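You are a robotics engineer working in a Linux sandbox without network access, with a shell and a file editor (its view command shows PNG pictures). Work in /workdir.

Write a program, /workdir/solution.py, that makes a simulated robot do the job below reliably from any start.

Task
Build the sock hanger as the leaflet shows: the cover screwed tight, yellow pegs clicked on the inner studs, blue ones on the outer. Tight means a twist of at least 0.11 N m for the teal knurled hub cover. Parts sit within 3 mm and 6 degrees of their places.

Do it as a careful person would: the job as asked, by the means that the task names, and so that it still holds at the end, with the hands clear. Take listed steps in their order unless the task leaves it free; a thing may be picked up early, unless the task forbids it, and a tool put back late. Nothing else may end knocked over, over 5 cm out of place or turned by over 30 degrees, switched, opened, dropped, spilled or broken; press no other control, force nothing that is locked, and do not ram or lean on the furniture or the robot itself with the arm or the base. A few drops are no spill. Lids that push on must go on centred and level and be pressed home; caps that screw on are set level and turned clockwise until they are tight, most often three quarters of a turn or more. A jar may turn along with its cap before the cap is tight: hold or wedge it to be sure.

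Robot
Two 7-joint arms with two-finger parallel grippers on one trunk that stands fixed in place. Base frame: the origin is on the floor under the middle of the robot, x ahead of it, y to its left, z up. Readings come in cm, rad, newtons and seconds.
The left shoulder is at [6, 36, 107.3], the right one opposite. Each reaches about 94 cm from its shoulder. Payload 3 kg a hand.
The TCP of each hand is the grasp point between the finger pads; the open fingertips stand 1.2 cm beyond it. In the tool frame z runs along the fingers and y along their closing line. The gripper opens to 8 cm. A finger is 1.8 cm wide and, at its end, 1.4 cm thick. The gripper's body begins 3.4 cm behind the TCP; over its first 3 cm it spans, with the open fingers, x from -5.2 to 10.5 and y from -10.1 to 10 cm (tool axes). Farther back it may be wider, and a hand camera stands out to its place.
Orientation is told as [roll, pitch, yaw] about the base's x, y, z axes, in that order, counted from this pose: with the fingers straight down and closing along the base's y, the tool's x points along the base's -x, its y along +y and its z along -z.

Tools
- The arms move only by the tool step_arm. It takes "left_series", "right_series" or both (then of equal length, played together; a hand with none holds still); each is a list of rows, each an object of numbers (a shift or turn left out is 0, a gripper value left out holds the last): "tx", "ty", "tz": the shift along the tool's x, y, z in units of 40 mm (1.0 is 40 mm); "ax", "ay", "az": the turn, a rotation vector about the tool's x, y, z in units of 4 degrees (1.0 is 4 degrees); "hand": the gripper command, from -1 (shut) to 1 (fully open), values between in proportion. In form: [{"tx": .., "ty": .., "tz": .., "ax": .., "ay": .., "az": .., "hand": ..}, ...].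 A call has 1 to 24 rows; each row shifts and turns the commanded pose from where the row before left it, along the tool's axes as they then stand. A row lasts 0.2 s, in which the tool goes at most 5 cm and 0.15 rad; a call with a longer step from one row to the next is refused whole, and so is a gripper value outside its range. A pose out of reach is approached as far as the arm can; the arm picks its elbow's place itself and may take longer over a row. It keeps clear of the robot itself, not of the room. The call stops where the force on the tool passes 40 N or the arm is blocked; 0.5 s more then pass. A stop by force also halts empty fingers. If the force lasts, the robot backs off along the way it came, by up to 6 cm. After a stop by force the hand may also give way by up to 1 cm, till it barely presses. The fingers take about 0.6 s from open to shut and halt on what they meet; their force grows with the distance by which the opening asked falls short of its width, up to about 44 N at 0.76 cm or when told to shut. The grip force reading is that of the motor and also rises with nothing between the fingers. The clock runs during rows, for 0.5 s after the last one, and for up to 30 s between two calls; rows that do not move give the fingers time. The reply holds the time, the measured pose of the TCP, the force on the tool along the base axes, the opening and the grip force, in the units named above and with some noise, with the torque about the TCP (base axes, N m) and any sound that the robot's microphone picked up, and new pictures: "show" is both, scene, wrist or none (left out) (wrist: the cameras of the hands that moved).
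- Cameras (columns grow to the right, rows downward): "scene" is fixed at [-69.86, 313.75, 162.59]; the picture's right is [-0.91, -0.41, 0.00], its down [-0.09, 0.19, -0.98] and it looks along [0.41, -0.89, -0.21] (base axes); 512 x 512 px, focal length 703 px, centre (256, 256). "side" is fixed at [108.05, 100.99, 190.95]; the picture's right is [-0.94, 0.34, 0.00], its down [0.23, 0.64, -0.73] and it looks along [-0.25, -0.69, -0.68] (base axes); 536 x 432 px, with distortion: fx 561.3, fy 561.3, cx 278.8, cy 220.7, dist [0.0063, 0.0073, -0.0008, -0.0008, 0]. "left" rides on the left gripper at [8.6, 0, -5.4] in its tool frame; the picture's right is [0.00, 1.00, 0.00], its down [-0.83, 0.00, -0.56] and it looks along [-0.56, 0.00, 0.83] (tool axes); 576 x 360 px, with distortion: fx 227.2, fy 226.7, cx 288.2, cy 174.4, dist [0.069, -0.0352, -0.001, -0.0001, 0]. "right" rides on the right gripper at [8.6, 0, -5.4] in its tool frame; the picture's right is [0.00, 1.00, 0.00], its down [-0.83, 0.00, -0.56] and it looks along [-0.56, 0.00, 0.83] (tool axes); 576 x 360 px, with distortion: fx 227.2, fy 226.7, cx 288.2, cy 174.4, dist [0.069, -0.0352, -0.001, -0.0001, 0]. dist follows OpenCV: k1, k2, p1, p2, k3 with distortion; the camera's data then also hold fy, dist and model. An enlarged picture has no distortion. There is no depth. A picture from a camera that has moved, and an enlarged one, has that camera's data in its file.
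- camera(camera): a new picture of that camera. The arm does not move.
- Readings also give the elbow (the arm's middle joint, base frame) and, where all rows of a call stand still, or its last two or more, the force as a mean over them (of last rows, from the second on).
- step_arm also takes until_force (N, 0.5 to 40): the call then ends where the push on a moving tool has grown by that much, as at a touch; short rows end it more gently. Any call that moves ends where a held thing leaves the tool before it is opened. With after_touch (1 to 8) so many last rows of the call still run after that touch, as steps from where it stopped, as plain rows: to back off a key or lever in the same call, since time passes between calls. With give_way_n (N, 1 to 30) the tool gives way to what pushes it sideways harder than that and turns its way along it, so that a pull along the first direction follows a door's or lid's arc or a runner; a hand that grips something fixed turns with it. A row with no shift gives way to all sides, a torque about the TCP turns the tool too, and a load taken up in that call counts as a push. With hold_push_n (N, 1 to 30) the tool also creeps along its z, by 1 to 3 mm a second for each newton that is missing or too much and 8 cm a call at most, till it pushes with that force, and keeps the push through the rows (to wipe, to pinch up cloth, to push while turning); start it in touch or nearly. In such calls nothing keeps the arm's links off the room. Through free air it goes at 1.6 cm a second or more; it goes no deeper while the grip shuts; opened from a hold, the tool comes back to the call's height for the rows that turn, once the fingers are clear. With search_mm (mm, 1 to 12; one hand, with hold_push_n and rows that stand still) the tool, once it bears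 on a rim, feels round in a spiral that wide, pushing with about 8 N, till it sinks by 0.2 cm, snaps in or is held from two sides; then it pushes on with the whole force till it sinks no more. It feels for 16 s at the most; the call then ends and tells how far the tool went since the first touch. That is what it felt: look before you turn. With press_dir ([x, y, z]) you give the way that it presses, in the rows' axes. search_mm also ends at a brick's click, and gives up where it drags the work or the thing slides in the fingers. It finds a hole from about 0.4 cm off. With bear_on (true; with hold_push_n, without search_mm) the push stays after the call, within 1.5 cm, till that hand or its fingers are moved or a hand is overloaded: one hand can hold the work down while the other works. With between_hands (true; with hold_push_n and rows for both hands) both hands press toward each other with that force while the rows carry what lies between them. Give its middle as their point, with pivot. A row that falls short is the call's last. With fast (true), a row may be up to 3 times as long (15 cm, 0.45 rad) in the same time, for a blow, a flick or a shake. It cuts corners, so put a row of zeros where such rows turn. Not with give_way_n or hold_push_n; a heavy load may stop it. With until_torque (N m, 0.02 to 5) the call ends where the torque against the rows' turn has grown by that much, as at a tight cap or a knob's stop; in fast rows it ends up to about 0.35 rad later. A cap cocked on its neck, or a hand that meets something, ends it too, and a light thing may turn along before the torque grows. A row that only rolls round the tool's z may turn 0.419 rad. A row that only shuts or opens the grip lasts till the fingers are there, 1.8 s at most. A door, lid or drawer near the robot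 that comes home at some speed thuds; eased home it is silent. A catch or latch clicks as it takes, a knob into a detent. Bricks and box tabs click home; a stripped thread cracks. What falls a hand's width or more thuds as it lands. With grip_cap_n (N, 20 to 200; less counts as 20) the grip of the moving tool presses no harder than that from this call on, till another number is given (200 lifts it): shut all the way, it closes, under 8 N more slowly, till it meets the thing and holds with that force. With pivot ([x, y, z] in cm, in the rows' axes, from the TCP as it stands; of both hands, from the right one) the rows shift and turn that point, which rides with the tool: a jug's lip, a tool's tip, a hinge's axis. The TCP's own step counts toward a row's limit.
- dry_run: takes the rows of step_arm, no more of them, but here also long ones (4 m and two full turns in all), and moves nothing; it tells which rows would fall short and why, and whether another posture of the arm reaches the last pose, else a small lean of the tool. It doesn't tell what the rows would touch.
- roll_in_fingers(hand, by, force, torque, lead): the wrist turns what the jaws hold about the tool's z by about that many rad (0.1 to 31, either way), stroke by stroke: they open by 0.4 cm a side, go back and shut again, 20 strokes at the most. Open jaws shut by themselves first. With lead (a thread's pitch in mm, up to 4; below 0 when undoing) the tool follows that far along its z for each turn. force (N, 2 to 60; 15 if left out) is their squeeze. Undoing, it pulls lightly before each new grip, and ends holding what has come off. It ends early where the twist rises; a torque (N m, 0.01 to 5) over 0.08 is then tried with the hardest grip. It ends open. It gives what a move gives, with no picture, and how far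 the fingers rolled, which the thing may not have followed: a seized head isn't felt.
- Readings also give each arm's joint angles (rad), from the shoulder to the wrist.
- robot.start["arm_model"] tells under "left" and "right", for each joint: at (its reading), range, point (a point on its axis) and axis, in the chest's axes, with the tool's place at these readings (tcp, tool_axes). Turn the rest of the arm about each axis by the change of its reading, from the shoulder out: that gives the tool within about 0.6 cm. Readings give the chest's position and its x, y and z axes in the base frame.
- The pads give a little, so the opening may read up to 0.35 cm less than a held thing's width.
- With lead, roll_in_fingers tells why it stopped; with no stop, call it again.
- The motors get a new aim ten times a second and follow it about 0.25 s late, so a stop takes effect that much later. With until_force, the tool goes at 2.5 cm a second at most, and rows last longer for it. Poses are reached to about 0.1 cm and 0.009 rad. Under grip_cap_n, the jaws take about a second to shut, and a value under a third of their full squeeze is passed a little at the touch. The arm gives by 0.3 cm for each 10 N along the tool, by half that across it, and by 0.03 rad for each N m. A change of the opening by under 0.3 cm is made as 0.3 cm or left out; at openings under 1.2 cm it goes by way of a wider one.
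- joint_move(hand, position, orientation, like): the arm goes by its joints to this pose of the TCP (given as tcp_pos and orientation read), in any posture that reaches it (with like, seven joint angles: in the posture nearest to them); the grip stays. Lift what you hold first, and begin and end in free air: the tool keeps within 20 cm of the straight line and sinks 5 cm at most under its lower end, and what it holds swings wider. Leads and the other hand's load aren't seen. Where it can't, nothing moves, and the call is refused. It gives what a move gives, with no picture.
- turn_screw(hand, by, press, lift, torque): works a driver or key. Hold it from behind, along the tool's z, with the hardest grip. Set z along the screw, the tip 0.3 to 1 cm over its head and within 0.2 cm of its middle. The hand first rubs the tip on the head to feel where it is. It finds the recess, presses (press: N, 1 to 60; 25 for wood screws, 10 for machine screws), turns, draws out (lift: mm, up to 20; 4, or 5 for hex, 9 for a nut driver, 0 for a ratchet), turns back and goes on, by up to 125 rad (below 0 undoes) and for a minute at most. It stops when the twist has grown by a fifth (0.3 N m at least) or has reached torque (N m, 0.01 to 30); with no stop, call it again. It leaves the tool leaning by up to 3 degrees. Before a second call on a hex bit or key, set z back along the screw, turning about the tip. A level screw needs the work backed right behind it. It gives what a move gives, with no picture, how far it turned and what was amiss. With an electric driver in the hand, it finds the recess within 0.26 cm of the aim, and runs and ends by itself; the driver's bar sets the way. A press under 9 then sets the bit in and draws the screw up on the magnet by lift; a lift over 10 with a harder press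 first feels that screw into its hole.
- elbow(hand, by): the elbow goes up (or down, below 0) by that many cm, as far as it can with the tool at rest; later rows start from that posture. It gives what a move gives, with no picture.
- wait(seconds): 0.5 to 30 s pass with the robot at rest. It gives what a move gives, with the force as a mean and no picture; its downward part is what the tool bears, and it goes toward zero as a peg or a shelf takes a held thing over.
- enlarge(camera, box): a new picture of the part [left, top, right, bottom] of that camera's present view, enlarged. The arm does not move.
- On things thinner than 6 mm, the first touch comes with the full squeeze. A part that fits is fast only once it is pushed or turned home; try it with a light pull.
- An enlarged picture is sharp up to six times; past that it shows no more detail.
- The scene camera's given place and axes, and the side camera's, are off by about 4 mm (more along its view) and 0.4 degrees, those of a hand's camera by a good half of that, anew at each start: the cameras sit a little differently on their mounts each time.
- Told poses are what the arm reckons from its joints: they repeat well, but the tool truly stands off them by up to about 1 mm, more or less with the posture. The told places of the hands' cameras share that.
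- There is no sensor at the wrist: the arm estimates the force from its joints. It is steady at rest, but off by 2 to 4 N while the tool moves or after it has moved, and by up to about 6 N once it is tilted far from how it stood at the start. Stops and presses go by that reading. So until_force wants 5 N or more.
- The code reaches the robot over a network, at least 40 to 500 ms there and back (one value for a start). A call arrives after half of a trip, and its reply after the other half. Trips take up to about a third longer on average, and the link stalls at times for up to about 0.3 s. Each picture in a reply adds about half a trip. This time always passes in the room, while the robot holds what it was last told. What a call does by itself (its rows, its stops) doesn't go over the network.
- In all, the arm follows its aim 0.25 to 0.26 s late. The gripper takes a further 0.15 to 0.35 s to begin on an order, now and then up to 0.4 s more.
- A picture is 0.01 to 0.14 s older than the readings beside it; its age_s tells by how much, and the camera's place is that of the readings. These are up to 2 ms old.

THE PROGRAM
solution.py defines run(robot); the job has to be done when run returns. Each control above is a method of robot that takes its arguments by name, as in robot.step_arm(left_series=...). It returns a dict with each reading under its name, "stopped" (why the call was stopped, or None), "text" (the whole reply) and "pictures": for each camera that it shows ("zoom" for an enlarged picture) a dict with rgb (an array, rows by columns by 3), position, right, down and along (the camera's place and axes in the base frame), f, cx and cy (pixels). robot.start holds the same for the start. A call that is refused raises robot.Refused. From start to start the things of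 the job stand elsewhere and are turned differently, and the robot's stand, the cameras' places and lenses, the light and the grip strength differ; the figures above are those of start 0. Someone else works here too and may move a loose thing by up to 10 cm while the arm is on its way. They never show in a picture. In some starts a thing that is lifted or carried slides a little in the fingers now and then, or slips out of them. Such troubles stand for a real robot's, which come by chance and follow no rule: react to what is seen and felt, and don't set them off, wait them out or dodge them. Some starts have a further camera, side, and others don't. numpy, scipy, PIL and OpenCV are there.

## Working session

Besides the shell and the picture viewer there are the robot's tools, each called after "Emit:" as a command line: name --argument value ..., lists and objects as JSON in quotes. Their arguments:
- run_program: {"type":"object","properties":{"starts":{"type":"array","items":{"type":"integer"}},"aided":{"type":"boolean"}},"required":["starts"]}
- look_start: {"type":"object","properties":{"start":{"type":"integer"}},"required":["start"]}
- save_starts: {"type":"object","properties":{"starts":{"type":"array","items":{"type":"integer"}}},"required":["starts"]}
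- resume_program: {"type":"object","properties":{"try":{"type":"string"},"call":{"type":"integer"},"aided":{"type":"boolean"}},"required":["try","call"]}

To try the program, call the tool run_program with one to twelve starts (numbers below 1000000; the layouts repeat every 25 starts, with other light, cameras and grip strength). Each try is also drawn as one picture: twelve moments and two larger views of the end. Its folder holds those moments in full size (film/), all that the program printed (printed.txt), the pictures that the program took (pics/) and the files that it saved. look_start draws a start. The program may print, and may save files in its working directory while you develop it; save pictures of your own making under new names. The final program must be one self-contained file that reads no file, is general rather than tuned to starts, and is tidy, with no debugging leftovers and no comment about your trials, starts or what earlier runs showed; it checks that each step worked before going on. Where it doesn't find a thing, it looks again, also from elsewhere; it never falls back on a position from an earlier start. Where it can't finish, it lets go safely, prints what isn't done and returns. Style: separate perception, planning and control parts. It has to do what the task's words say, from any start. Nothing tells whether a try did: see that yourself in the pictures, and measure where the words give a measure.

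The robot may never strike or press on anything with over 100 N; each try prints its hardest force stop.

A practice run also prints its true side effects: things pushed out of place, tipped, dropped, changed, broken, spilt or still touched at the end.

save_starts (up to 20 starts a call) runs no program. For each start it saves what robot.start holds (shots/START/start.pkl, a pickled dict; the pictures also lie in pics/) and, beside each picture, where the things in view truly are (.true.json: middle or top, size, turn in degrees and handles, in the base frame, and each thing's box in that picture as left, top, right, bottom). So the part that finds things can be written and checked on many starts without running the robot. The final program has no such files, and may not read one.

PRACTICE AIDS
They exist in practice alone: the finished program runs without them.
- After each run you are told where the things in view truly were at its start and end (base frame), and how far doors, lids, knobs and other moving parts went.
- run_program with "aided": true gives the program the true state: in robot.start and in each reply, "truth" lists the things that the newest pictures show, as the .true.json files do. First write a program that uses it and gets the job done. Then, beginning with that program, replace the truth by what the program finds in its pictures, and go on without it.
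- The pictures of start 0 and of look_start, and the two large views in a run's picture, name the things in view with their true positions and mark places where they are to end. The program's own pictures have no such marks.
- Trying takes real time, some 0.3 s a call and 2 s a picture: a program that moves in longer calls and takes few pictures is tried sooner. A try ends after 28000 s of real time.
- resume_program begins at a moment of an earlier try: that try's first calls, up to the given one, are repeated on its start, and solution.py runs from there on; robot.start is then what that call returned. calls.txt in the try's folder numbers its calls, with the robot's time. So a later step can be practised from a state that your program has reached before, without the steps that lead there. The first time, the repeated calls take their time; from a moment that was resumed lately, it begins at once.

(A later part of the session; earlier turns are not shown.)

```bash
cd /workdir; cat src/50_control.py src/55_handling.py
```

```text
# ============================================================================
# Control
# ============================================================================

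FULL_OPENING = 8.0


class Mishap(Exception):
    """A step did not go as planned; the table has to be looked over again."""


class Load:
    """A thing in the jaws, with its pose in the tool's frame."""

    def __init__(self, thing, held, grip):
        self.thing, self.held, self.grip = thing, held, grip


class Hand:
    """One arm with its gripper and camera."""

    def __init__(self, rig, side):
        self.rig, self.side = rig, side
        start = rig.reading
        self.reach = Reach(np.array(start["chest position"]) + start["arm_model"][side]["point"][0])
        self.lens = start["pictures"][side]
        self.mount, self.calibrated = np.zeros(6), False
        self.bias, self.offset, self.skew = np.zeros(3), np.zeros(3), np.eye(3)
        self.load = None

    def read(self, name):
        return self.rig.reading[f"{self.side}_{name}"]

    @property
    def position(self):
        return self.read("tcp_pos") + self.offset + self.bias

    @property
    def pose(self):
        """The tool's pose as read, brought in line with the camera's place in the last picture."""
        turn = Rotation.from_euler("xyz", self.read("orientation")).as_matrix()
        return frame(self.position, self.skew @ turn @ FINGERS_DOWN)

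    @property
    def width(self):
        return self.read("grip_width")

    @property
    def push(self):
        """The force with which the tool presses down."""
        return self.read("force")[2]

    @property
    def twisted(self):
        """Whether the upper arm has rolled so far that the shoulder's joints may run out of range."""
        return abs(self.read("joint angles")[2]) > 1.0

    @property
    def load_pose(self):
        return self.pose @ self.load.held

    def tool_for(self, pose):
        """The tool's pose that puts the load at this pose."""
        return pose @ inverse(self.load.held)

    def step(self, rows, **options):
        """Plays rows; tells whether nothing stopped them and none fell short."""
        reply = self.rig.call("step_arm", **{f"{self.side}_series": rows}, **options)
        return not reply["stopped"] and "out of reach" not in reply["text"]

    def move(self, *goals, step=4.5, opening=None, **options):
        """Goes through the poses by `step` cm a row, halting at each; tells whether nothing stopped it."""
        poses = [self.pose]
        for goal in goals:
            poses += self.reach.path(poses[-1], goal, step) + [goal]
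        poses.pop()
        for first in range(1, len(poses), 24):
            rows, last = [], poses[first - 1]
            for pose in poses[first:first + 24]:
                change = inverse(last) @ pose
                values = np.concatenate([change[:3, 3] / 4, np.degrees(rotvec(change[:3, :3])) / 4])
                rows.append(dict(zip(("tx", "ty", "tz", "ax", "ay", "az"), map(float, values))))
                if opening is not None:
                    rows[-1]["hand"] = 2 * opening / FULL_OPENING - 1
                last = pose
            if not self.step(rows, **options):
                return False
        return True

    def nudge(self, x=0.0, y=0.0, z=0.0, step=0.5):
        """Shifts the commanded pose along the base axes, whatever the tool bears on."""
        count = min(max(1, math.ceil(math.hypot(x, y, z) / step)), 23)
        shift = self.pose[:3, :3].T @ (x, y, z) / (4 * count)
        return self.step([dict(zip(("tx", "ty", "tz"), map(float, shift)))] * count + [{}])

    def settle(self, pose):
        """Brings the load to a pose as closely as the arm can."""
        if not self.move(self.tool_for(pose), step=1.5):
            raise Mishap(f"the {self.load.thing.kind} part cannot be brought to its place")
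        for _ in range(4):
            error = pose[:3, 3] - self.load_pose[:3, 3]
            if math.hypot(*error[:2]) < 0.055 and abs(error[2]) < 0.08:
                break
            self.nudge(*(0.7 * error))

    def roll(self, angle, step, **options):
        """Turns the tool about its own axis, clockwise as seen from behind it."""
        count = math.ceil(abs(angle) / step)
        return self.step([{"az": math.degrees(angle) / (4 * count)}] * count, **options)

    def untwist(self, pose):
        """Goes to a pose in free air by the joints, in the posture with the elbow straight up."""
        out = pose[:2, 3] - self.reach.shoulder[:2]
        like = [-self.reach.sign * math.atan2(out[1], out[0]), 0.2, 0.0, 2.0, 0.0, 1.0, -1.0]
        self.rig.call("joint_move", hand=self.side, position=pose[:3, 3].tolist(),
                      orientation=[0.0, 0.0, tool_angles(pose)[0]], like=like)

    def open(self, opening):
        self.step([{"hand": 2 * opening / FULL_OPENING - 1}])

    def view_of(self, picture):
        view = View(dict(picture, position=picture["position"] + self.bias), self.mount)
        view.tool = view.told @ inverse(CAMERA_IN_TOOL)
        view.blockers = [(Shape(screens=gripper_pieces(self.width)), view.tool)]
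        self.offset = self.offset + view.tool[:3, 3] - self.position
        self.skew = rotation(rotvec(view.tool[:3, :3] @ self.pose[:3, :3].T @ self.skew))
        return view

    def picture(self):
        return self.view_of(self.rig.call("camera", camera=self.side)["pictures"][self.side])

    def close_up(self, points, border=0.5):
        """An enlarged picture that holds these points."""
        camera = self.pose @ CAMERA_IN_TOOL
        wide = View(dict(self.lens, position=camera[:3, 3], right=camera[:3, 0], down=camera[:3, 1],
                         along=camera[:3, 2]), self.mount)
        pixels = np.clip(wide.project(points), 0, wide.size)
        half = np.ptp(pixels, axis=0) / 2 + border * wide.scale(np.mean(points, axis=0))
        half = wide.size / 2 * np.clip((2 * half / wide.size).max(), 1 / 6, 1)
        middle = np.clip((pixels.min(0) + pixels.max(0)) / 2, half, wide.size - half)
        corners = [int(v) for v in np.concatenate([middle - half, middle + half]).round()]
        return self.view_of(self.rig.call("enlarge", camera=self.side, box=corners)["pictures"]["zoom"])


class Rig:
    """The robot with its latest readings."""

    def __init__(self, robot):
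        self.robot, self.reading = robot, dict(robot.start)
        self.left, self.right = self.hands = Hand(self, "left"), Hand(self, "right")

    def call(self, name, **arguments):
        try:
            reply = getattr(self.robot, name)(**arguments)
        except self.robot.Refused as refusal:
            raise Mishap(f"the robot refused a call: {refusal}") from None
        self.reading.update(reply)
        return reply

    def heard(self, sound):
        return any(line.startswith("heard") and sound in line for line in self.reading["text"].splitlines())


class Sighting:
    """How a kind of part is looked for close up: how far off it may be, and what counts as seen."""

    def __init__(self, spans, sigma, least):
        self.spans, self.sigma, self.least = spans, sigma, least

    def fit(self, shape, pose, view, basis, blockers=()):
        start = search_pose(shape, pose, view, self.spans, 0.11, blockers, basis)
        fits = [fit_pose(shape, start, [view], self.sigma, blockers=blockers, basis=basis)]
        if fits[0].support < 0.8:
            fits.append(fit_pose(shape, pose, [view], self.sigma, blockers=blockers, basis=basis))
        return max(fits, key=lambda fit: fit.support)


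# A resting part may be off along its own axes; a held one slides between the pads and tips about their line.
RESTING = {
    "hub": Sighting((0.9, 0.9, 0, 0, 0, 0.1), (1, 1, 0.25, 0, 0, 0.2), 0.55),
    "arm": Sighting((0.7, 0.7, 0, 0, 0, 0.08), (2, 2, 0.05, 0, 0, 0.3), 0.62),
    "cover": Sighting((0.9, 0.9, 0, 0, 0, 0), ROUND, 0.55),
    "yellow": Sighting((0.7, 0.7, 0, 0, 0, 0.1), (1, 1, 0.05, 0.01, 0.01, 0.2), 0.55),
}
RESTING["blue"] = RESTING["yellow"]
HELD = Sighting((0.55, 0, 0.33, 0, 0.2, 0), (0.3, 0.1, 0.12, 0.01, 0.08, 0.015), 0.55)


class Handler:
    """Looking at things, taking them and putting them down."""

    # Camera places over the table as (x, y to the hand's own side); the later rounds look from elsewhere.
    SURVEY_ROUNDS = (((82, 21), (65, 21)), ((80, 42), (70, 42), (70, 4)), ((80, 10), (74, 30), (62, 8)))
    SURVEY_HEIGHT, HOVER = 108.0, 5.5

    def __init__(self, robot):
        self.rig, self.bench = Rig(robot), Bench()

    # Getting about

    def travel(self, hand, goal, opening=None):
        """Goes to a pose over whatever stands in the way, by way of the parking place if the posture needs it."""
        points = gripper_cloud(round(max(hand.width, opening or 0) + 0.1, 1))
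        if hand.load:
            points = np.vstack([points, apply(hand.load.held, hand.load.thing.shape.cloud)])
        terrain = Terrain(self.bench, self.bench.things(), 1.2)
        self.make_way(hand)
        if hand.twisted and not hand.load:
            self.park(hand)
        for _ in range(2):
            route = plan_route(hand.reach, hand.pose, goal, points, terrain)
            arrived = hand.move(*route, step=3.5 if hand.load else 4.5, opening=opening)
            if hand.load:
                self.check_grip(hand)
            if arrived:
                return
            if self.rig.reading["stopped"]:
                break
            self.park(hand)
        raise Mishap(f"the {hand.side} hand did not get to where it was sent")

    def rise(self, hand, level):
        if hand.position[2] < level:
            hand.move(shifted(hand.pose, z=level - hand.position[2]), step=3)

    def park(self, hand):
        place = np.array([58.0, 64.0 * hand.reach.sign, self.SURVEY_HEIGHT - 6])
        pose = tool_pose(place, hand.reach.middle_yaw(place) - 0.6 * hand.reach.sign)
        if np.linalg.norm(hand.position - place) > 3:
            self.rise(hand, place[2] - 8)
            hand.move(pose)
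        if abs(hand.read("joint angles")[2]) > 0.5 or np.linalg.norm(hand.position - place) > 3:
            hand.untwist(pose)

    def make_way(self, hand):
        for other in self.rig.hands:
            if other is not hand:
                self.park(other)

    # Looking

    def survey_views(self, places):
        views = []
        for hand in sorted(self.rig.hands, key=lambda hand: abs(hand.position[1])):
            self.make_way(hand)
            self.rise(hand, self.SURVEY_HEIGHT - 14)
            for x, y in places:
                pose = vantage(np.array([x, y * hand.reach.sign, self.SURVEY_HEIGHT]), math.pi, 0.6, 0)
                hand.move(pose, opening=None if hand.load else FULL_OPENING)
                views.append(hand.picture())
                if hand.load:
                    views[-1].blockers.append((hand.load.thing.shape, views[-1].tool @ hand.load.held))
        return views

    def take_stock(self):
        """Finds the hub and all parts that are still to be fitted, from more places while some are missing."""
        bench, views, found = self.bench, [], False
        held = next((hand.load.thing.kind for hand in self.rig.hands if hand.load), None)
        for places in self.SURVEY_ROUNDS:
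            views += self.survey_views(places)
            found = bench.read(Survey(views, bench.table), held)
            if found and all(len(bench.supply(kind)) + (kind == held) >= len(bench.vacant(kind)) for kind in FIT_GRIPS):
                return
        if not found:
            raise Mishap("the hub is not to be seen")

    def locate(self, thing, view, blockers=()):
        """Corrects the pose of a resting thing from a close picture."""
        sighting, basis = RESTING[thing.kind], frame((ARM_MIDDLE if thing.kind == "arm" else 0, 0, 0))
        fit = sighting.fit(thing.shape, thing.pose, view, basis, self.bench.blockers(thing) + list(blockers))
        if fit.support < sighting.least:
            raise Mishap(f"the {thing.kind} part is not where it was")
        thing.pose = fit.pose

    def locate_load(self, hand):
        """Corrects the pose of the load in the jaws; returns it as something that hides what lies behind."""
        load = hand.load
        points = apply(load.held, load.thing.shape.corners)
        view = hand.close_up(apply(hand.pose, points[points[:, 0] > -4]), 0.7)
        fit = HELD.fit(load.thing.shape, view.tool @ load.held, view, inverse(load.held))
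        if fit.support < HELD.least:
            raise Mishap(f"the {load.thing.kind} part has shifted in the jaws")
        load.held = inverse(view.tool) @ fit.pose
        return [(load.thing.shape, fit.pose)]

    def calibrate(self, hand):
        """Finds how the camera sits on its mount, from pictures of the hub from four sides."""
        hub, reach = self.bench.hub, hand.reach
        before, views, poses = hub.pose, [], []
        for turn, lean in ((1.9, 0.0), (0.5, -0.25), (-0.9, 0.0), (-2.1, 0.45)):
            yaw = reach.middle_yaw(hub.middle) + turn * reach.sign
            self.travel(hand, reach.drawn_in(shifted(vantage(hub.pose[:3, 3] + UP, yaw, lean, 16), *heading(yaw))), 5.0)
            views.append(hand.close_up(hub.corners, 0.9))
            self.locate(hub, views[-1])
            poses.append(hub.pose)
        mount, hub.pose = fit_mount(HUB, poses, views, hand.mount)
        if rate_pose(HUB, hub.pose, views, self.bench.blockers(hub)).support < 0.65:
            raise Mishap("the pictures of the hub do not agree")
        if any(other.calibrated for other in self.rig.hands):
            hand.bias = hand.bias + (0, 0, before[2, 3] - hub.pose[2, 3])
            hub.pose[2, 3] = before[2, 3]
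        self.bench.relevel(hub.pose[2, 3])
        hand.mount, hand.calibrated = mount, True

    # Taking and putting down

    def check_grip(self, hand):
        if abs(hand.width - hand.load.grip.width) > 0.3:
            raise Mishap(f"the {hand.load.thing.kind} part is not in the jaws")

    def take(self, plan, replan):
        """Looks at the thing close up and grips it; `replan` plans anew if it lies otherwise than thought."""
        for _ in range(3):
            hand, thing, grip = plan.hand, plan.thing, plan.grip
            self.travel(hand, shifted(thing.pose @ grip.pose, z=self.HOVER), grip.opening)
            before = thing.pose
            self.locate(thing, hand.close_up(thing.corners, 0.9))
            distance, angle = gap(before, thing.pose)
            if distance < 0.9 and angle < 0.12 and hand.reach.slack(thing.pose @ grip.pose) > 0.4:
                break
            plan = replan()
            if plan is None:
                raise Mishap(f"the {thing.kind} part cannot be taken where it lies")
        else:
            raise Mishap(f"the {plan.thing.kind} part does not keep its place")
        self.close_on(hand, thing, grip)
        return plan

    def close_on(self, hand, thing, grip):
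        target = thing.pose @ grip.pose
        if not hand.move(shifted(target, z=2.5), target, step=1.5, until_force=11):
            raise Mishap(f"the fingers met something over the {thing.kind} part")
        error = target[:3, 3] - hand.position
        if np.linalg.norm(error) > 0.16:
            hand.nudge(*(0.8 * error))
        hand.open(0)
        hand.load = Load(thing, inverse(hand.pose) @ thing.pose, grip)
        if thing in self.bench.loose:
            self.bench.loose.remove(thing)
        self.check_grip(hand)

    def let_go(self, hand, lift=3.5):
        opening = hand.load.grip.opening
        hand.load = None
        hand.open(opening)
        hand.move(shifted(hand.pose, z=lift), step=2)

    def put_down(self, hand, goal):
        thing = hand.load.thing
        self.travel(hand, hand.tool_for(shifted(goal, z=0.8)))
        hand.move(hand.tool_for(shifted(goal, z=-0.03)), step=0.4, until_force=9)
        thing.pose = goal
        if thing is not self.bench.hub:
            self.bench.loose.append(thing)
        self.let_go(hand)

    def fitter(self, kind):
        return self.rig.left if kind == "arm" else self.rig.right

    def set_aside(self, thing, site):
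        """Lays a loose thing where it is out of the way and within easy reach."""
        def replan():
            terrain = Terrain(self.bench, self.bench.things(thing), 0.2)
            spots = free_spots(self.bench, self.fitter(thing.kind), thing, site)
            hands = [hand for hand in self.rig.hands if hand.calibrated] or self.rig.hands
            return plan_transfer(hands, thing, CARRY_GRIPS[thing.kind], spots, terrain, terrain)

        plan = replan()
        if plan is None:
            return False
        plan = self.take(plan, replan)
        self.put_down(plan.hand, plan.goal)
        return True
```

```bash
cd /workdir; cat src/60_job.py; cat dev/dbg.py dev/mk.sh dev/sum.py dev/lib.py
```

```text
# ============================================================================
# The job
# ============================================================================


class Assembly(Handler):
    """The steps of the leaflet, each checked before the next one begins."""

    PATIENCE = 14
    STROKE, FINAL_STROKE, LIGHT_PUSH, FIRM_PUSH = 5.1, 0.75, 12.0, 28.0
    # Where to aim beside the seen place of a pin or stud, one try after the other.
    MISSES = ((0, 0, 0), (0, 0, 0), (0.15, 0, 0), (-0.15, 0, 0), (0, 0.15, 0), (0, -0.15, 0))

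    def __init__(self, robot):
        super().__init__(robot)
        self.sited = self.tight = self.inspected = False

    def next_step(self):
        bench, (left, right) = self.bench, self.rig.hands
        if not self.sited:
            return self.site_hub
        for hand in (right, left):
            if not hand.calibrated:
                return functools.partial(self.calibrate, hand)
        if bench.vacant("arm"):
            return self.fit_arm
        if bench.vacant("cover"):
            return self.fit_cover
        if not self.tight:
            return self.tighten
        for colour in STUDS:
            if bench.vacant(colour):
                return functools.partial(self.fit_peg, colour)
        return None if self.inspected else self.inspect

    def work(self):
        """Goes on till the hanger is built; returns the last mishap if it has to give up."""
        mishap = None
        for _ in range(self.PATIENCE):
            try:
                self.recover()
                for step in iter(self.next_step, None):
                    step()
                return None
            except Mishap as error:
                mishap = error
                print(f"Starting over from what is done: {error}.")
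        return mishap

    def recover(self):
        """Frees the hands and finds out how everything lies."""
        for hand in self.rig.hands:
            if hand.load and (hand.load.thing is self.bench.hub or hand.width < 0.5 * hand.load.grip.width):
                self.let_go(hand)
        self.take_stock()
        for hand in self.rig.hands:
            if hand.load:
                spots = free_spots(self.bench, hand, hand.load.thing, self.bench.hub.pose)
                spots = [spot[0] for spot in spots if hand.reach.strain(hand.tool_for(spot[0])) < math.inf]
                if not spots:
                    raise Mishap("there is no room to put a part down")
                self.put_down(hand, spots[0])
        left, right = (hand.reach for hand in self.rig.hands)
        if site_cost(self.bench, left, right, self.bench.hub.pose, standing_room(self.bench)) == math.inf:
            self.sited = False

    def finish(self):
        for hand in self.rig.hands:
            if hand.load:
                hand.move(shifted(hand.pose, z=self.bench.table - hand.position[2]), step=1, until_force=8)
                self.let_go(hand)
            self.park(hand)

    def undone(self):
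        names = {"arm": "arms", "cover": "cover", "yellow": "yellow pegs", "blue": "blue pegs"}
        items = [f"{name} ({len(self.bench.vacant(kind))} missing)" for kind, name in names.items() if self.bench.vacant(kind)]
        return items + ["tightening the cover"] * (not self.tight) + ["the last check"] * (not self.inspected)

    # Step 1: the hub

    def clear(self, points, site):
        """Sets aside the loose things that lie under these points."""
        for thing in list(self.bench.loose):
            if not Terrain(self.bench, [thing], 0.8).bare(points) and not self.set_aside(thing, site):
                raise Mishap(f"the {thing.kind} part is in the way and cannot be moved")

    def site_hub(self):
        site = plan_site(self.bench, self.rig.left.reach, self.rig.right.reach)
        if site is None:
            raise Mishap("there is no room for the hanger")
        self.move_hanger(site)
        self.sited = True

    def move_hanger(self, goal):
        """Brings the hub with all that is on it to another pose, just clear of the table."""
        bench, hub = self.bench, self.bench.hub
        own = apply(inverse(hub.pose), footprint([hub] + bench.fitted()))
        turn, shift = wrap(yaw_of(goal) - yaw_of(hub.pose)), goal[:3, 3] - hub.pose[:3, 3]
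        way = [shifted(hub.pose @ flat_frame(0, 0, 0, t * turn), *(t * shift)) for t in np.linspace(0, 1, 25)]
        self.clear(np.vstack([apply(pose, own) for pose in (way if bench.filled else [goal])]), goal)

        def replan():
            terrain = Terrain(bench, bench.others(), 0.4)
            grips = CARRY_GRIPS["hub"] if bench.vacant("cover") else HANGER_GRIPS
            hands = self.rig.hands if bench.vacant("cover") else [self.rig.right]
            return plan_transfer(hands, hub, grips, [(goal, 0.0, None)], terrain, terrain)

        plan = replan()
        if plan is None:
            raise Mishap("the hub cannot be moved")
        hand = self.take(plan, replan).hand
        goal = shifted(goal, z=hub.pose[2, 3] - goal[2, 3])
        if bench.filled:
            moved = hand.move(shifted(hand.pose, z=0.3), hand.tool_for(shifted(goal, z=0.3)), hand.tool_for(goal), step=1.5)
            hub.pose = shifted(hand.load_pose, z=goal[2, 3] - hand.load_pose[2, 3])
            self.let_go(hand, self.HOVER)
            if not moved:
                raise Mishap("the hanger was stopped on its way")
            hub.pose = goal
            self.locate(hub, hand.close_up(hub.corners, 0.9))
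        else:
            self.put_down(hand, goal)

    # Step 2: the arms

    def take_part(self, kind):
        """Takes the loose part that is easiest to fit; returns the plan, or None if none can go straight to its place."""
        hand = self.fitter(kind)
        if not self.bench.supply(kind):
            raise Mishap(f"no {kind} part is to be seen")
        plan = cheapest(plan_fitting(self.bench, hand, thing) for thing in self.bench.supply(kind))
        return plan and self.take(plan, lambda: plan_fitting(self.bench, hand, plan.thing))

    def fetch(self, things):
        """Lays the first of these things that can be moved at a better place."""
        if not any(self.set_aside(thing, self.bench.hub.pose) for thing in things):
            raise Mishap("no part can be brought within reach")

    def fit_arm(self):
        bench, hub = self.bench, self.bench.hub
        plan = self.take_part("arm")
        if plan is None:
            near = [thing for thing in bench.loose if distance_to(thing, hub.middle) < STAR_RADIUS + 1]
            return self.fetch(near + sorted(bench.supply("arm"), key=lambda arm: arm.middle[0]))
        hand, spoke = plan.hand, plan.spoke
        self.travel(hand, hand.tool_for(shifted(bench.seat("arm", spoke), z=1.35)))
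        for miss in self.MISSES:
            self.locate(hub, hand.close_up(hub.corners, 0), self.locate_load(hand))
            if inverse(hand.load.held)[0, 3] < HUB_RADIUS - PIN_CIRCLE + FINGER_HALF + 0.05:
                raise Mishap("the arm is held too near its hole")
            if self.drop_on_pin(hand, bench.seat("arm", spoke) @ frame(miss)):
                break
        else:
            raise Mishap("the arm does not go onto its pin")
        self.let_go(hand, 4)
        arm = Thing("arm", bench.seat("arm", spoke))
        view = hand.close_up(np.vstack([hub.corners, arm.corners]), 0)
        self.locate(hub, view, [(ARM, arm.pose)])
        self.check_seat(arm, spoke, view, (0.3, 0.3, 0.3, 0.02, 0.05, 0.05))

    def drop_on_pin(self, hand, seat):
        """Lowers the held arm onto its pin; if it stays on top, lifts it again and says so."""
        hand.settle(shifted(seat, z=1.1))
        start = hand.load_pose[2, 3] - seat[2, 3]
        hand.nudge(z=0.55 - start, step=1)
        self.check_grip(hand)
        if hand.load_pose[2, 3] - seat[2, 3] > 0.76:
            hand.nudge(z=0.8, step=1)
            return False
        hand.nudge(z=-0.52, step=0.3)
        return True

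    def check_seat(self, thing, spoke, view, sigma):
        """Marks a place as filled if the picture shows the part sitting in it."""
        fit = fit_pose(thing.shape, thing.pose, [view], sigma, blockers=self.bench.blockers(thing))
        distance, angle = gap(self.bench.seat(thing.kind, spoke) if thing.kind == "arm" else thing.pose, fit.pose)
        if fit.support < 0.5 or distance > 0.3 or angle > 0.1:
            raise Mishap(f"the {thing.kind} part does not sit in its place")
        self.bench.filled.add((thing.kind, spoke))

    # Step 3: the cover

    def stroke_start(self, hand, point):
        """The tool's pose at a point, with the wrist wound back for a long clockwise turn."""
        return tool_pose(point, hand.reach.middle_yaw(point) + self.STROKE / 2)

    def fit_cover(self):
        bench, hub = self.bench, self.bench.hub
        plan = self.take_part("cover")
        if plan is None:
            return self.fetch(bench.supply("cover"))
        hand = plan.hand
        tool = self.stroke_start(hand, hub.pose[:3, 3] + (5.3 + KNOB_HOLD) * UP)
        self.travel(hand, shifted(tool, *(5 * heading(tool_angles(tool)[0]))))
        self.locate(hub, hand.close_up(hub.corners, 0), self.locate_load(hand))
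        top = flat_frame(*hub.pose[:3, 3] + (POST_TOP + 0.3) * UP, yaw_of(hand.load_pose))
        hand.move(hand.tool_for(shifted(top, z=1)))
        hand.settle(top)
        hand.nudge(z=THREAD_START - 0.15 - (hand.load_pose[2, 3] - hub.pose[2, 3]), step=0.4)
        self.check_grip(hand)
        if hand.load_pose[2, 3] - hub.pose[2, 3] > THREAD_START + 0.35:
            hand.nudge(z=2)
            raise Mishap("the cover does not go onto the post")
        bench.filled.add(("cover", 0))
        self.screw(hand, self.STROKE, self.LIGHT_PUSH)

    def screw(self, hand, angle, push):
        """One clockwise stroke while pressing down, which holds the hub fast on the table; then lets go."""
        hand.step([{}] * 4, hold_push_n=push)
        hand.roll(angle, min(0.22, angle / 12), hold_push_n=push, until_torque=0.7)
        hand.nudge(z=max(hand.push - 2, 0) / 20)
        self.let_go(hand, 1.2)

    def tighten(self):
        """Screws the cover down till it drags the hub round against a firm press on the table."""
        bench, hub, hand = self.bench, self.bench.hub, self.rig.right
        self.clear(footprint([Thing("arm", hub.pose @ flat_frame(0, 0, 0, yaw) @ spoke_frame(0))
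                              for yaw in np.radians(np.arange(0, 360, 5))]), hub.pose)
        firm, last_height = False, math.inf
        for _ in range(12):
            point = hub.pose[:3, 3] + (THREAD_START + KNOB_HOLD + 2.2) * UP
            self.travel(hand, self.stroke_start(hand, point), 4.6)
            view, before = hand.close_up(hub.corners, 0.5), yaw_of(hub.pose)
            cover = self.locate_screwed(view)
            height = cover.pose[2, 3] - hub.pose[2, 3] - ARM_SIDE
            if firm and height < 0.2 and abs(wrap(yaw_of(hub.pose) - before, math.pi / 3)) > 0.2:
                self.tight = True
                return self.take_stock()
            firm, last_height = not firm and (height < 0.1 or height > last_height - 0.07), height
            cover.pose = frame(cover.pose[:3, 3])
            self.close_on(hand, cover, knob_grip(tool_angles(hand.pose)[0]))
            self.screw(hand, *((self.FINAL_STROKE, self.FIRM_PUSH) if firm else (self.STROKE, self.LIGHT_PUSH)))
        raise Mishap("the cover does not get tight")

    def locate_screwed(self, view):
        """Finds the cover on its post, and the hub with its arms under it."""
        hub = self.bench.hub
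        start = shifted(frame(hub.pose[:3, 3]), z=(ARM_SIDE + THREAD_START) / 2)
        start = search_pose(COVER, start, view, (0.9, 0.9, 0.3, 0, 0, 0), 0.15)
        fit = fit_pose(COVER, start, [view], (0.3, 0.3, 0.4, 0.005, 0.005, 0))
        if fit.support < 0.55:
            raise Mishap("the cover is not on the post")
        blockers = [(COVER, fit.pose)]
        start = flat_frame(*fit.pose[:2, 3], hub.pose[2, 3], yaw_of(hub.pose))
        start = search_pose(STAR, start, view, (0, 0, 0, 0, 0, math.pi / 6), 0.08, blockers)
        hub.pose = fit_pose(STAR, start, [view], (0.1, 0.1, 0.1, 0, 0, 0.2), blockers=blockers).pose
        return Thing("cover", fit.pose)

    # Steps 4 and 5: the pegs

    def fit_peg(self, colour):
        bench, hand = self.bench, self.fitter(colour)
        plan = self.take_part(colour)
        if plan is None:
            pose = plan_turn(bench, hand, colour)
            return self.fetch(bench.supply(colour)) if pose is None else self.move_hanger(pose)
        arm = Thing("arm", bench.seat("arm", plan.spoke))
        on_arm = inverse(arm.pose) @ plan.goal
        self.travel(hand, hand.tool_for(shifted(plan.goal, z=2.2)))
        for miss in self.MISSES:
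            around = apply(arm.pose @ on_arm, box(-3.5, 3.5, -1, 1, -ARM_SIDE, 0))
            self.locate(arm, hand.close_up(around), self.locate_load(hand))
            if self.snap_on(hand, arm.pose @ on_arm @ frame(miss)):
                break
        else:
            raise Mishap("the peg does not click onto its stud")
        askew = wrap(yaw_of(arm.pose) - yaw_of(bench.seat("arm", plan.spoke)))
        if abs(askew) > 0.012:
            straight = arm.pose @ flat_frame(0, 0, 0, -askew)
            hand.move(straight @ inverse(arm.pose) @ hand.pose, step=0.2)
            arm.pose = straight
        self.let_go(hand)
        peg = Thing(colour, arm.pose @ on_arm)
        self.check_seat(peg, plan.spoke, hand.close_up(peg.corners, 1.0), (0.3, 0.3, 0.3, 0.05, 0.05, 0.1))

    def snap_on(self, hand, seat):
        """Presses the held peg onto its stud till it clicks; if it does not, lifts it again and says so."""
        hand.settle(shifted(seat, z=1.2))
        aim = hand.load_pose[2, 3] - seat[2, 3]
        for depth in np.arange(-0.35, -1.4, -0.15):
            hand.nudge(z=depth - aim, step=0.25)
            aim, clicked = depth, self.rig.heard("snap")
            if clicked or hand.push > 26:
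                break
        hand.nudge(z=hand.load_pose[2, 3] - seat[2, 3] - aim)
        self.check_grip(hand)
        if not clicked:
            hand.move(hand.tool_for(shifted(seat, z=2.2)), step=1)
        return clicked

    # The last check

    def inspect(self):
        self.inspected = True


def run(robot):
    job = Assembly(robot)
    mishap = job.work()
    job.finish()
    print(f"Not done: {', '.join(job.undone())} ({mishap})." if mishap else "The sock hanger is built.")

# ---- dev logging ----
import time as _time, traceback as _tb
np.set_printoptions(precision=2,suppress=True,linewidth=200)
def xyyaw(p): return np.array([*p[:3,3],np.degrees(yaw_of(p))])
def tw(p): return np.concatenate([p[:3,3],np.degrees(rotvec(p[:3,:3]))])
_KNOWN=('t:','left_','right_','chest','left joints','right joints')
def extra(r): return ' | '.join(l for l in r['text'].split('\n') if not l.startswith(_KNOWN+('stops so far',)))
_log=open('log.txt','w'); _print=print; _S={'n':0,'t':0,'rig':None}
def log(*a): _print(*a,file=_log,flush=True)
def print(*a): log('!!',_S['n'],_S['t'],*a)
_names={id(HUB):'hub',id(ARM):'arm',id(COVER):'cover',id(PEG):'peg',id(STAR):'star',id(BOARD):'board'}
def dump(view,items,tag='',blockers=()):
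    sc=1.5
    im=cv2.resize(view.rgb[...,::-1],None,fx=sc,fy=sc,interpolation=cv2.INTER_CUBIC)
    for sh,pose in items:
        p=sh.trace(view,pose,blockers,spacing=5)[2]
        for u in view.project(apply(pose,p)):
            cv2.circle(im,tuple(((u+0.5)*sc*8-4).round().astype(int)),7,(0,0,255),-1,cv2.LINE_AA,3)
    cv2.imwrite('ov%04d_%s.jpg'%(_S['n'],tag),im)
_call=Rig.call
def _logged_call(self,name,**a):
    r=_call(self,name,**a); _S['n']+=1; _S['t']=r.get('t'); _S['rig']=self
    if name not in ('camera','enlarge'):
        for h in self.hands:
            if f'{h.side}_series' in a or a.get('hand')==h.side:
                log(f"    {_S['n']} t={r['t']} {h.side[0]}{len(a.get(h.side+'_series',[]))} p={h.position} a={np.array(tool_angles(h.pose))} F={np.array(h.read('force'))} Mz={h.read('moment')[2]} w={h.width} j={np.array(h.read('joint angles')).round(1)}",extra(r))
    return r
Rig.call=_logged_call
_sfit=Sighting.fit
def _logged_fit(self,shape,pose,view,basis,blockers=()):
    f=_sfit(self,shape,pose,view,basis,blockers); held=self is HELD
    log(f"  FIT {_S['n']} {'held' if held else 'rest'} {_names[id(shape)]} s={f.support:.2f} n={f.count} at={xyyaw(f.pose)} d={tw(inverse(pose@basis)@f.pose@basis)}")
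    if f.support<0.72 or (held and (shape is not PEG or gap(pose,f.pose)[0]>0.2)): dump(view,[(shape,f.pose)],_names[id(shape)],blockers)
    return f
Sighting.fit=_logged_fit
def _wrap(cls,name,after=None):
    f=getattr(cls,name)
    def g(self,*a,**k):
        log(f"> {name} {_S['n']} t={_S['t']}",*[x if isinstance(x,(str,int,float)) else getattr(x,'side',getattr(x,'kind','')) for x in a])
        r=f(self,*a,**k)
        if after: after(self,r,*a)
        return r
    setattr(cls,name,g)
def _stock(self,r,*a):
    b=self.bench; log('  STOCK table',round(b.table,2),'hub',xyyaw(b.hub.pose),'board',b.board and xyyaw(b.board.pose),'edge',b.top[:,0].min().round(1),'backdrop',MAP_POINTS[b.backdrop>0][:,0].min() if b.backdrop.any() else None)
    log('   ',' '.join(f"{t.kind[0]}{np.array([*t.middle[:2],math.degrees(yaw_of(t.pose))]).round(1)}" for t in b.loose))
_wrap(Handler,'take_stock',_stock)
_wrap(Handler,'calibrate',lambda s,r,h:log('  MOUNT',h.side,(h.mount*[1,1,1,100,100,100]).round(3).tolist(),'bias',h.bias,'hub',xyyaw(s.bench.hub.pose)))
_wrap(Handler,'take',lambda s,r,*a:log('  TOOK',r.thing.kind,r.hand.side,'spoke',r.spoke,'grip',np.array([*r.grip.pose[:3,3],*tool_angles(r.grip.pose)]),'goal',xyyaw(r.goal),'cost',round(r.cost,2)))
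for _n in ('set_aside','put_down'): _wrap(Handler,_n)
for _n in ('site_hub','move_hanger','fit_arm','fit_cover','tighten','screw','fit_peg','inspect','recover','finish'): _wrap(Assembly,_n)
_cs=Assembly.check_seat
def _logged_seat(self,thing,spoke,view,sigma):
    f=fit_pose(thing.shape,thing.pose,[view],sigma,blockers=self.bench.blockers(thing))
    log(f"  SEAT {_S['n']} {thing.kind} {spoke} s={f.support:.2f}",tw(inverse(self.bench.seat('arm',spoke) if thing.kind=='arm' else thing.pose)@f.pose))
    try: return _cs(self,thing,spoke,view,sigma)
    except Mishap: dump(view,[(thing.shape,f.pose)],'seat'); raise
Assembly.check_seat=_logged_seat
_ls=Assembly.locate_screwed
def _logged_screwed(self,view):
    c=_ls(self,view); log(f"  SCREWED {_S['n']} cover",c.pose[:3,3],'hub',xyyaw(self.bench.hub.pose),'h',round(c.pose[2,3]-self.bench.hub.pose[2,3],3)); dump(view,[(COVER,c.pose),(STAR,self.bench.hub.pose)],'screwed'); return c
Assembly.locate_screwed=_logged_screwed
_run=run
def run(robot):
    try: _run(robot)
    except Exception: log(_tb.format_exc()); raise
#!/bin/bash
# mk.sh experiment.py : build solution.py from src + dbg + experiment
cd /workdir; cat src/*.py dev/dbg.py "$@" > solution.py; python3 -m py_compile solution.py
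import sys,glob,re
for d in sorted(glob.glob(f'/workdir/runs/{sys.argv[1]}_*')):
    L=open(d+'/log.txt').read().split('\n'); print('==',d.split('/')[-1])
    for l in L:
        if l.startswith('!!') or 'Error' in l or 'stopped in' in l or 'out of reach' in l or ('heard' in l and 'snap' not in l) or 'left the' in l:
            print('  ',re.sub(r'F=.*j=\[[^]]*\]','',l.strip())[:int(sys.argv[2]) if len(sys.argv)>2 else 170])
import math, json, glob, sys, pickle
import cv2
import numpy as np
from scipy.spatial import ConvexHull
from scipy.spatial.transform import Rotation
np.set_printoptions(precision=3,suppress=True,linewidth=160)
for f in sorted(glob.glob("/workdir/src/*.py")):
    exec(compile(open(f).read(),f,'exec'))
def loadpic(path):
    d=json.load(open(path.replace('.png','.json')))
    d={k:(np.array(v) if isinstance(v,list) else v) for k,v in d.items()}
    d['rgb']=cv2.imread(path)[...,::-1].copy()
    return d
def overlay(view,items,sc=2,blockers=()):
    im=cv2.resize(view.rgb[...,::-1],None,fx=sc,fy=sc,interpolation=cv2.INTER_CUBIC)
    for sh,pose in items:
        e,t,p,tg=sh.trace(view,pose,blockers,spacing=4)
        for u in view.project(apply(pose,p)):
            cv2.circle(im,tuple(((u+0.5)*sc*8-4).round().astype(int)),6,(0,0,255),-1,cv2.LINE_AA,3)
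    return im
def tile(ims,cols,name):
    H=max(i.shape[0] for i in ims); W=max(i.shape[1] for i in ims)
    M=np.zeros(((len(ims)+cols-1)//cols*H,cols*W,3),np.uint8)
    for k,i in enumerate(ims): M[(k//cols)*H:(k//cols)*H+i.shape[0],(k%cols)*W:(k%cols)*W+i.shape[1]]=i
    cv2.imwrite(name,M)
def shape_fit(groups,params,sig,reaches=(8,6,5,4,3,3,2,2,2)):
    """groups: list of (views, mountfn(params), builder(params)->kwargs, posefn(params)); fits all params with sig>0"""
    keys=[k for k in params if sig.get(k,0)>0]; p0=dict(params)
    for reach in reaches:
        Js=[];rs=[];ws=[]
        for views,mf,build,pf in groups:
            kw=build(params); sh=Shape(**kw); pose=pf(params)
            alts=[]
            for k in keys:
                q=dict(params); q[k]+=1e-4; kq=build(q)
                alts.append((np.vstack(list(kq.get('solids',[]))+list(kq.get('marks',[]))),pf(q),mf(q)))
            for v in views:
                v.remount(mf(params))
                e,t,p,tg=sh.trace(v,pose,spacing=3)
                if len(p)==0: continue
                px,n,al=edge_normals(v,pose,p,tg); off,st=find_edges(v,px,n,al,reach)
                J=[]
                for C,po,m in alts:
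                    v.remount(m); pp=C[sh.ends[e,0]]*(1-t)+C[sh.ends[e,1]]*t
                    J.append(((v.project(apply(po,pp))-px)*n).sum(1)/1e-4)
                v.remount(mf(params))
                Js.append(np.array(J).T); rs.append(off); ws.append(np.clip((st-2)/10,0,1))
        J=np.vstack(Js); r=np.concatenate(rs); w0=np.concatenate(ws)
        S=np.array([sig[k] for k in keys]); cur=np.array([params[k]-p0[k] for k in keys]); d=np.zeros(len(keys))
        for it in range(5):
            w=w0/(1+((r-J@d)/(0.4*reach))**2)**2/10
            d=np.linalg.solve(J.T@(J*w[:,None])+np.diag(1/S**2),J.T@(w*r)-cur/S**2)
        for k,x in zip(keys,d): params[k]+=x
    print('med abs',np.median(np.abs(r[w0>0.5])),len(r))
    return params
def tw(p): return np.concatenate([p[:3,3],np.degrees(rotvec(p[:3,:3]))])
def xyyaw(p): return np.array([*p[:3,3],np.degrees(yaw_of(p))])
def hand_view(path,width=8,mount=np.zeros(6)):
    v=View(loadpic(path),mount); v.tool=v.told@inverse(CAMERA_IN_TOOL); v.blockers=[(Shape(screens=gripper_pieces(width)),v.tool)]; return v
```

```bash
cd /workdir; python3 dev/sum.py 020 150 | awk '!seen[substr($0,index($0,"Starting"))]++ || $0 !~ /no blue/' | head -90; ls runs/020_start302 | head -30; ls runs/020_start302/pics | tail -30
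```

```text
== 020_start300
   !! 56 None Starting over from what is done: the arm part is not where it was.
   !! 429 827.0 The sock hanger is built.
== 020_start301
   !! 448 709.7 The sock hanger is built.
== 020_start302
   121 t=198.1 l24 p=[74.72 16.8  77.53] a=[ 0.13 -0.  ]  stopped in row 13 (left hand): the held thing left the tool; the commanded pose is now the meas
   !! 121 198.1 Starting over from what is done: the arm part is not in the jaws.
   374 t=611.5 r22 p=[ 78.8  -34.48  87.42] a=[-0.01 -0.1 ]  stopped in row 4 (right hand): the held thing left the tool; the commanded pose is now the m
   !! 374 611.5 Starting over from what is done: the blue part is not in the jaws.
   !! 451 None Starting over from what is done: no blue part is to be seen.
   !! 840 1442.7 Not done: blue pegs (1 missing), the last check (no blue part is to be seen).
== 020_start304
   !! 425 688.4 The sock hanger is built.
== 020_start305
   !! 39 None Starting over from what is done: the arm part is not where it was.
   69 t=121.9 l14 p=[69.52 26.71 79.04] a=[-1.82  0.  ]  stopped in row 4 (left hand): the held thing left the tool; the commanded pose is now the measur
   !! 69 121.9 Starting over from what is done: the arm part is not in the jaws.
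   113 t=187.1 l18 p=[68.62 14.09 77.51] a=[-0.05  0.01]  stopped in row 13 (left hand): the held thing left the tool; the commanded pose is now the meas
   !! 113 187.1 Starting over from what is done: the arm part is not in the jaws.
   !! 468 728.7 The sock hanger is built.
== 020_start306
   !! 23 None Starting over from what is done: the hub part is not where it was.
   !! 458 None Starting over from what is done: the blue part has shifted in the jaws.
   !! 491 834.4 The sock hanger is built.
== 020_start308
   182 t=321.2 r12 p=[70.13  6.54 77.06] a=[-3.09  0.01]  stopped in row 12 (right hand): the torque grew by the amount asked; the commanded pose is now 
   !! 438 681.5 The sock hanger is built.
== 020_start309
   18 t=36.7 l1 p=[69.    5.02 76.57] a=[-3.13 -0.  ]  stopped in row 1 (left hand): the force on the tool passed its limit at 40 N (the readings are fro
   !! 421 699.5 The sock hanger is built.
== 020_start310
   !! 99 None Starting over from what is done: the arm part is not where it was.
   381 t=596.0 r10 p=[ 71.63 -17.8   82.  ] a=[-0.28 -0.01]  stopped in row 6 (right hand): the held thing left the tool; the commanded pose is now the m
   !! 381 596.0 Starting over from what is done: the blue part is not in the jaws.
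   480 t=747.0 r24 p=[ 81.2  -38.27  87.26] a=[-0.07 -0.06]  stopped in row 6 (right hand): the held thing left the tool; the commanded pose is now the m
   !! 480 747.0 Starting over from what is done: the blue part is not in the jaws.
   !! 888 1441.0 Not done: blue pegs (2 missing), the last check (no blue part is to be seen).
== 020_start311
   126 t=212.5 l24 p=[75.69 21.76 77.59] a=[-0.41  0.  ]  stopped in row 12 (left hand): the held thing left the tool; the commanded pose is now the meas
   !! 126 212.5 Starting over from what is done: the arm part is not in the jaws.
   !! 414 None Starting over from what is done: no part can be brought within reach.
   !! 459 771.1 The sock hanger is built.
== 020_start313
   !! 74 None Starting over from what is done: the hub part is not where it was.
   433 t=703.1 r10 p=[ 67.6  -19.85  82.2 ] a=[-0.32 -0.  ]  head pan, tilt: [-0.093, 0.658] | stopped in row 7 (right hand): the held thing left the too
   !! 433 703.1 Starting over from what is done: the blue part is not in the jaws.
   !! 897 1493.4 Not done: blue pegs (2 missing), the last check (no blue part is to be seen).
== 020_start314
   !! 226 None Starting over from what is done: the arm part is not where it was.
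   387 t=697.5 r22 p=[70.84 16.13 82.24] a=[2.87 0.45]  stopped in row 22 (right hand): the held thing left the tool; the commanded pose is now the measu
   !! 387 697.5 Starting over from what is done: the blue part is not in the jaws.
   !! 842 1591.0 Not done: blue pegs (1 missing), the last check (no blue part is to be seen).
calls.txt
film
film.png
log.txt
ov0047_arm.jpg
ov0061_arm.jpg
ov0074_arm.jpg
ov0088_arm.jpg
ov0101_arm.jpg
ov0141_arm.jpg
ov0156_cover.jpg
ov0167_screwed.jpg
ov0177_screwed.jpg
ov0187_screwed.jpg
ov0197_screwed.jpg
ov0206_screwed.jpg
ov0225_peg.jpg
ov0260_peg.jpg
ov0301_hub.jpg
ov0420_peg.jpg
pics
printed.txt
solution.py
869_right.json
869_right.png
872_left.json
872_left.png
874_left.json
874_left.png
876_left.json
876_left.png
878_left.json
878_left.png
880_left.json
880_left.png
883_right.json
883_right.png
885_right.json
885_right.png
887_right.json
887_right.png
889_right.json
889_right.png
891_right.json
891_right.png
893_right.json
893_right.png
897_left.json
897_left.png
899_left.json
899_left.png
901_left.json
901_left.png
```

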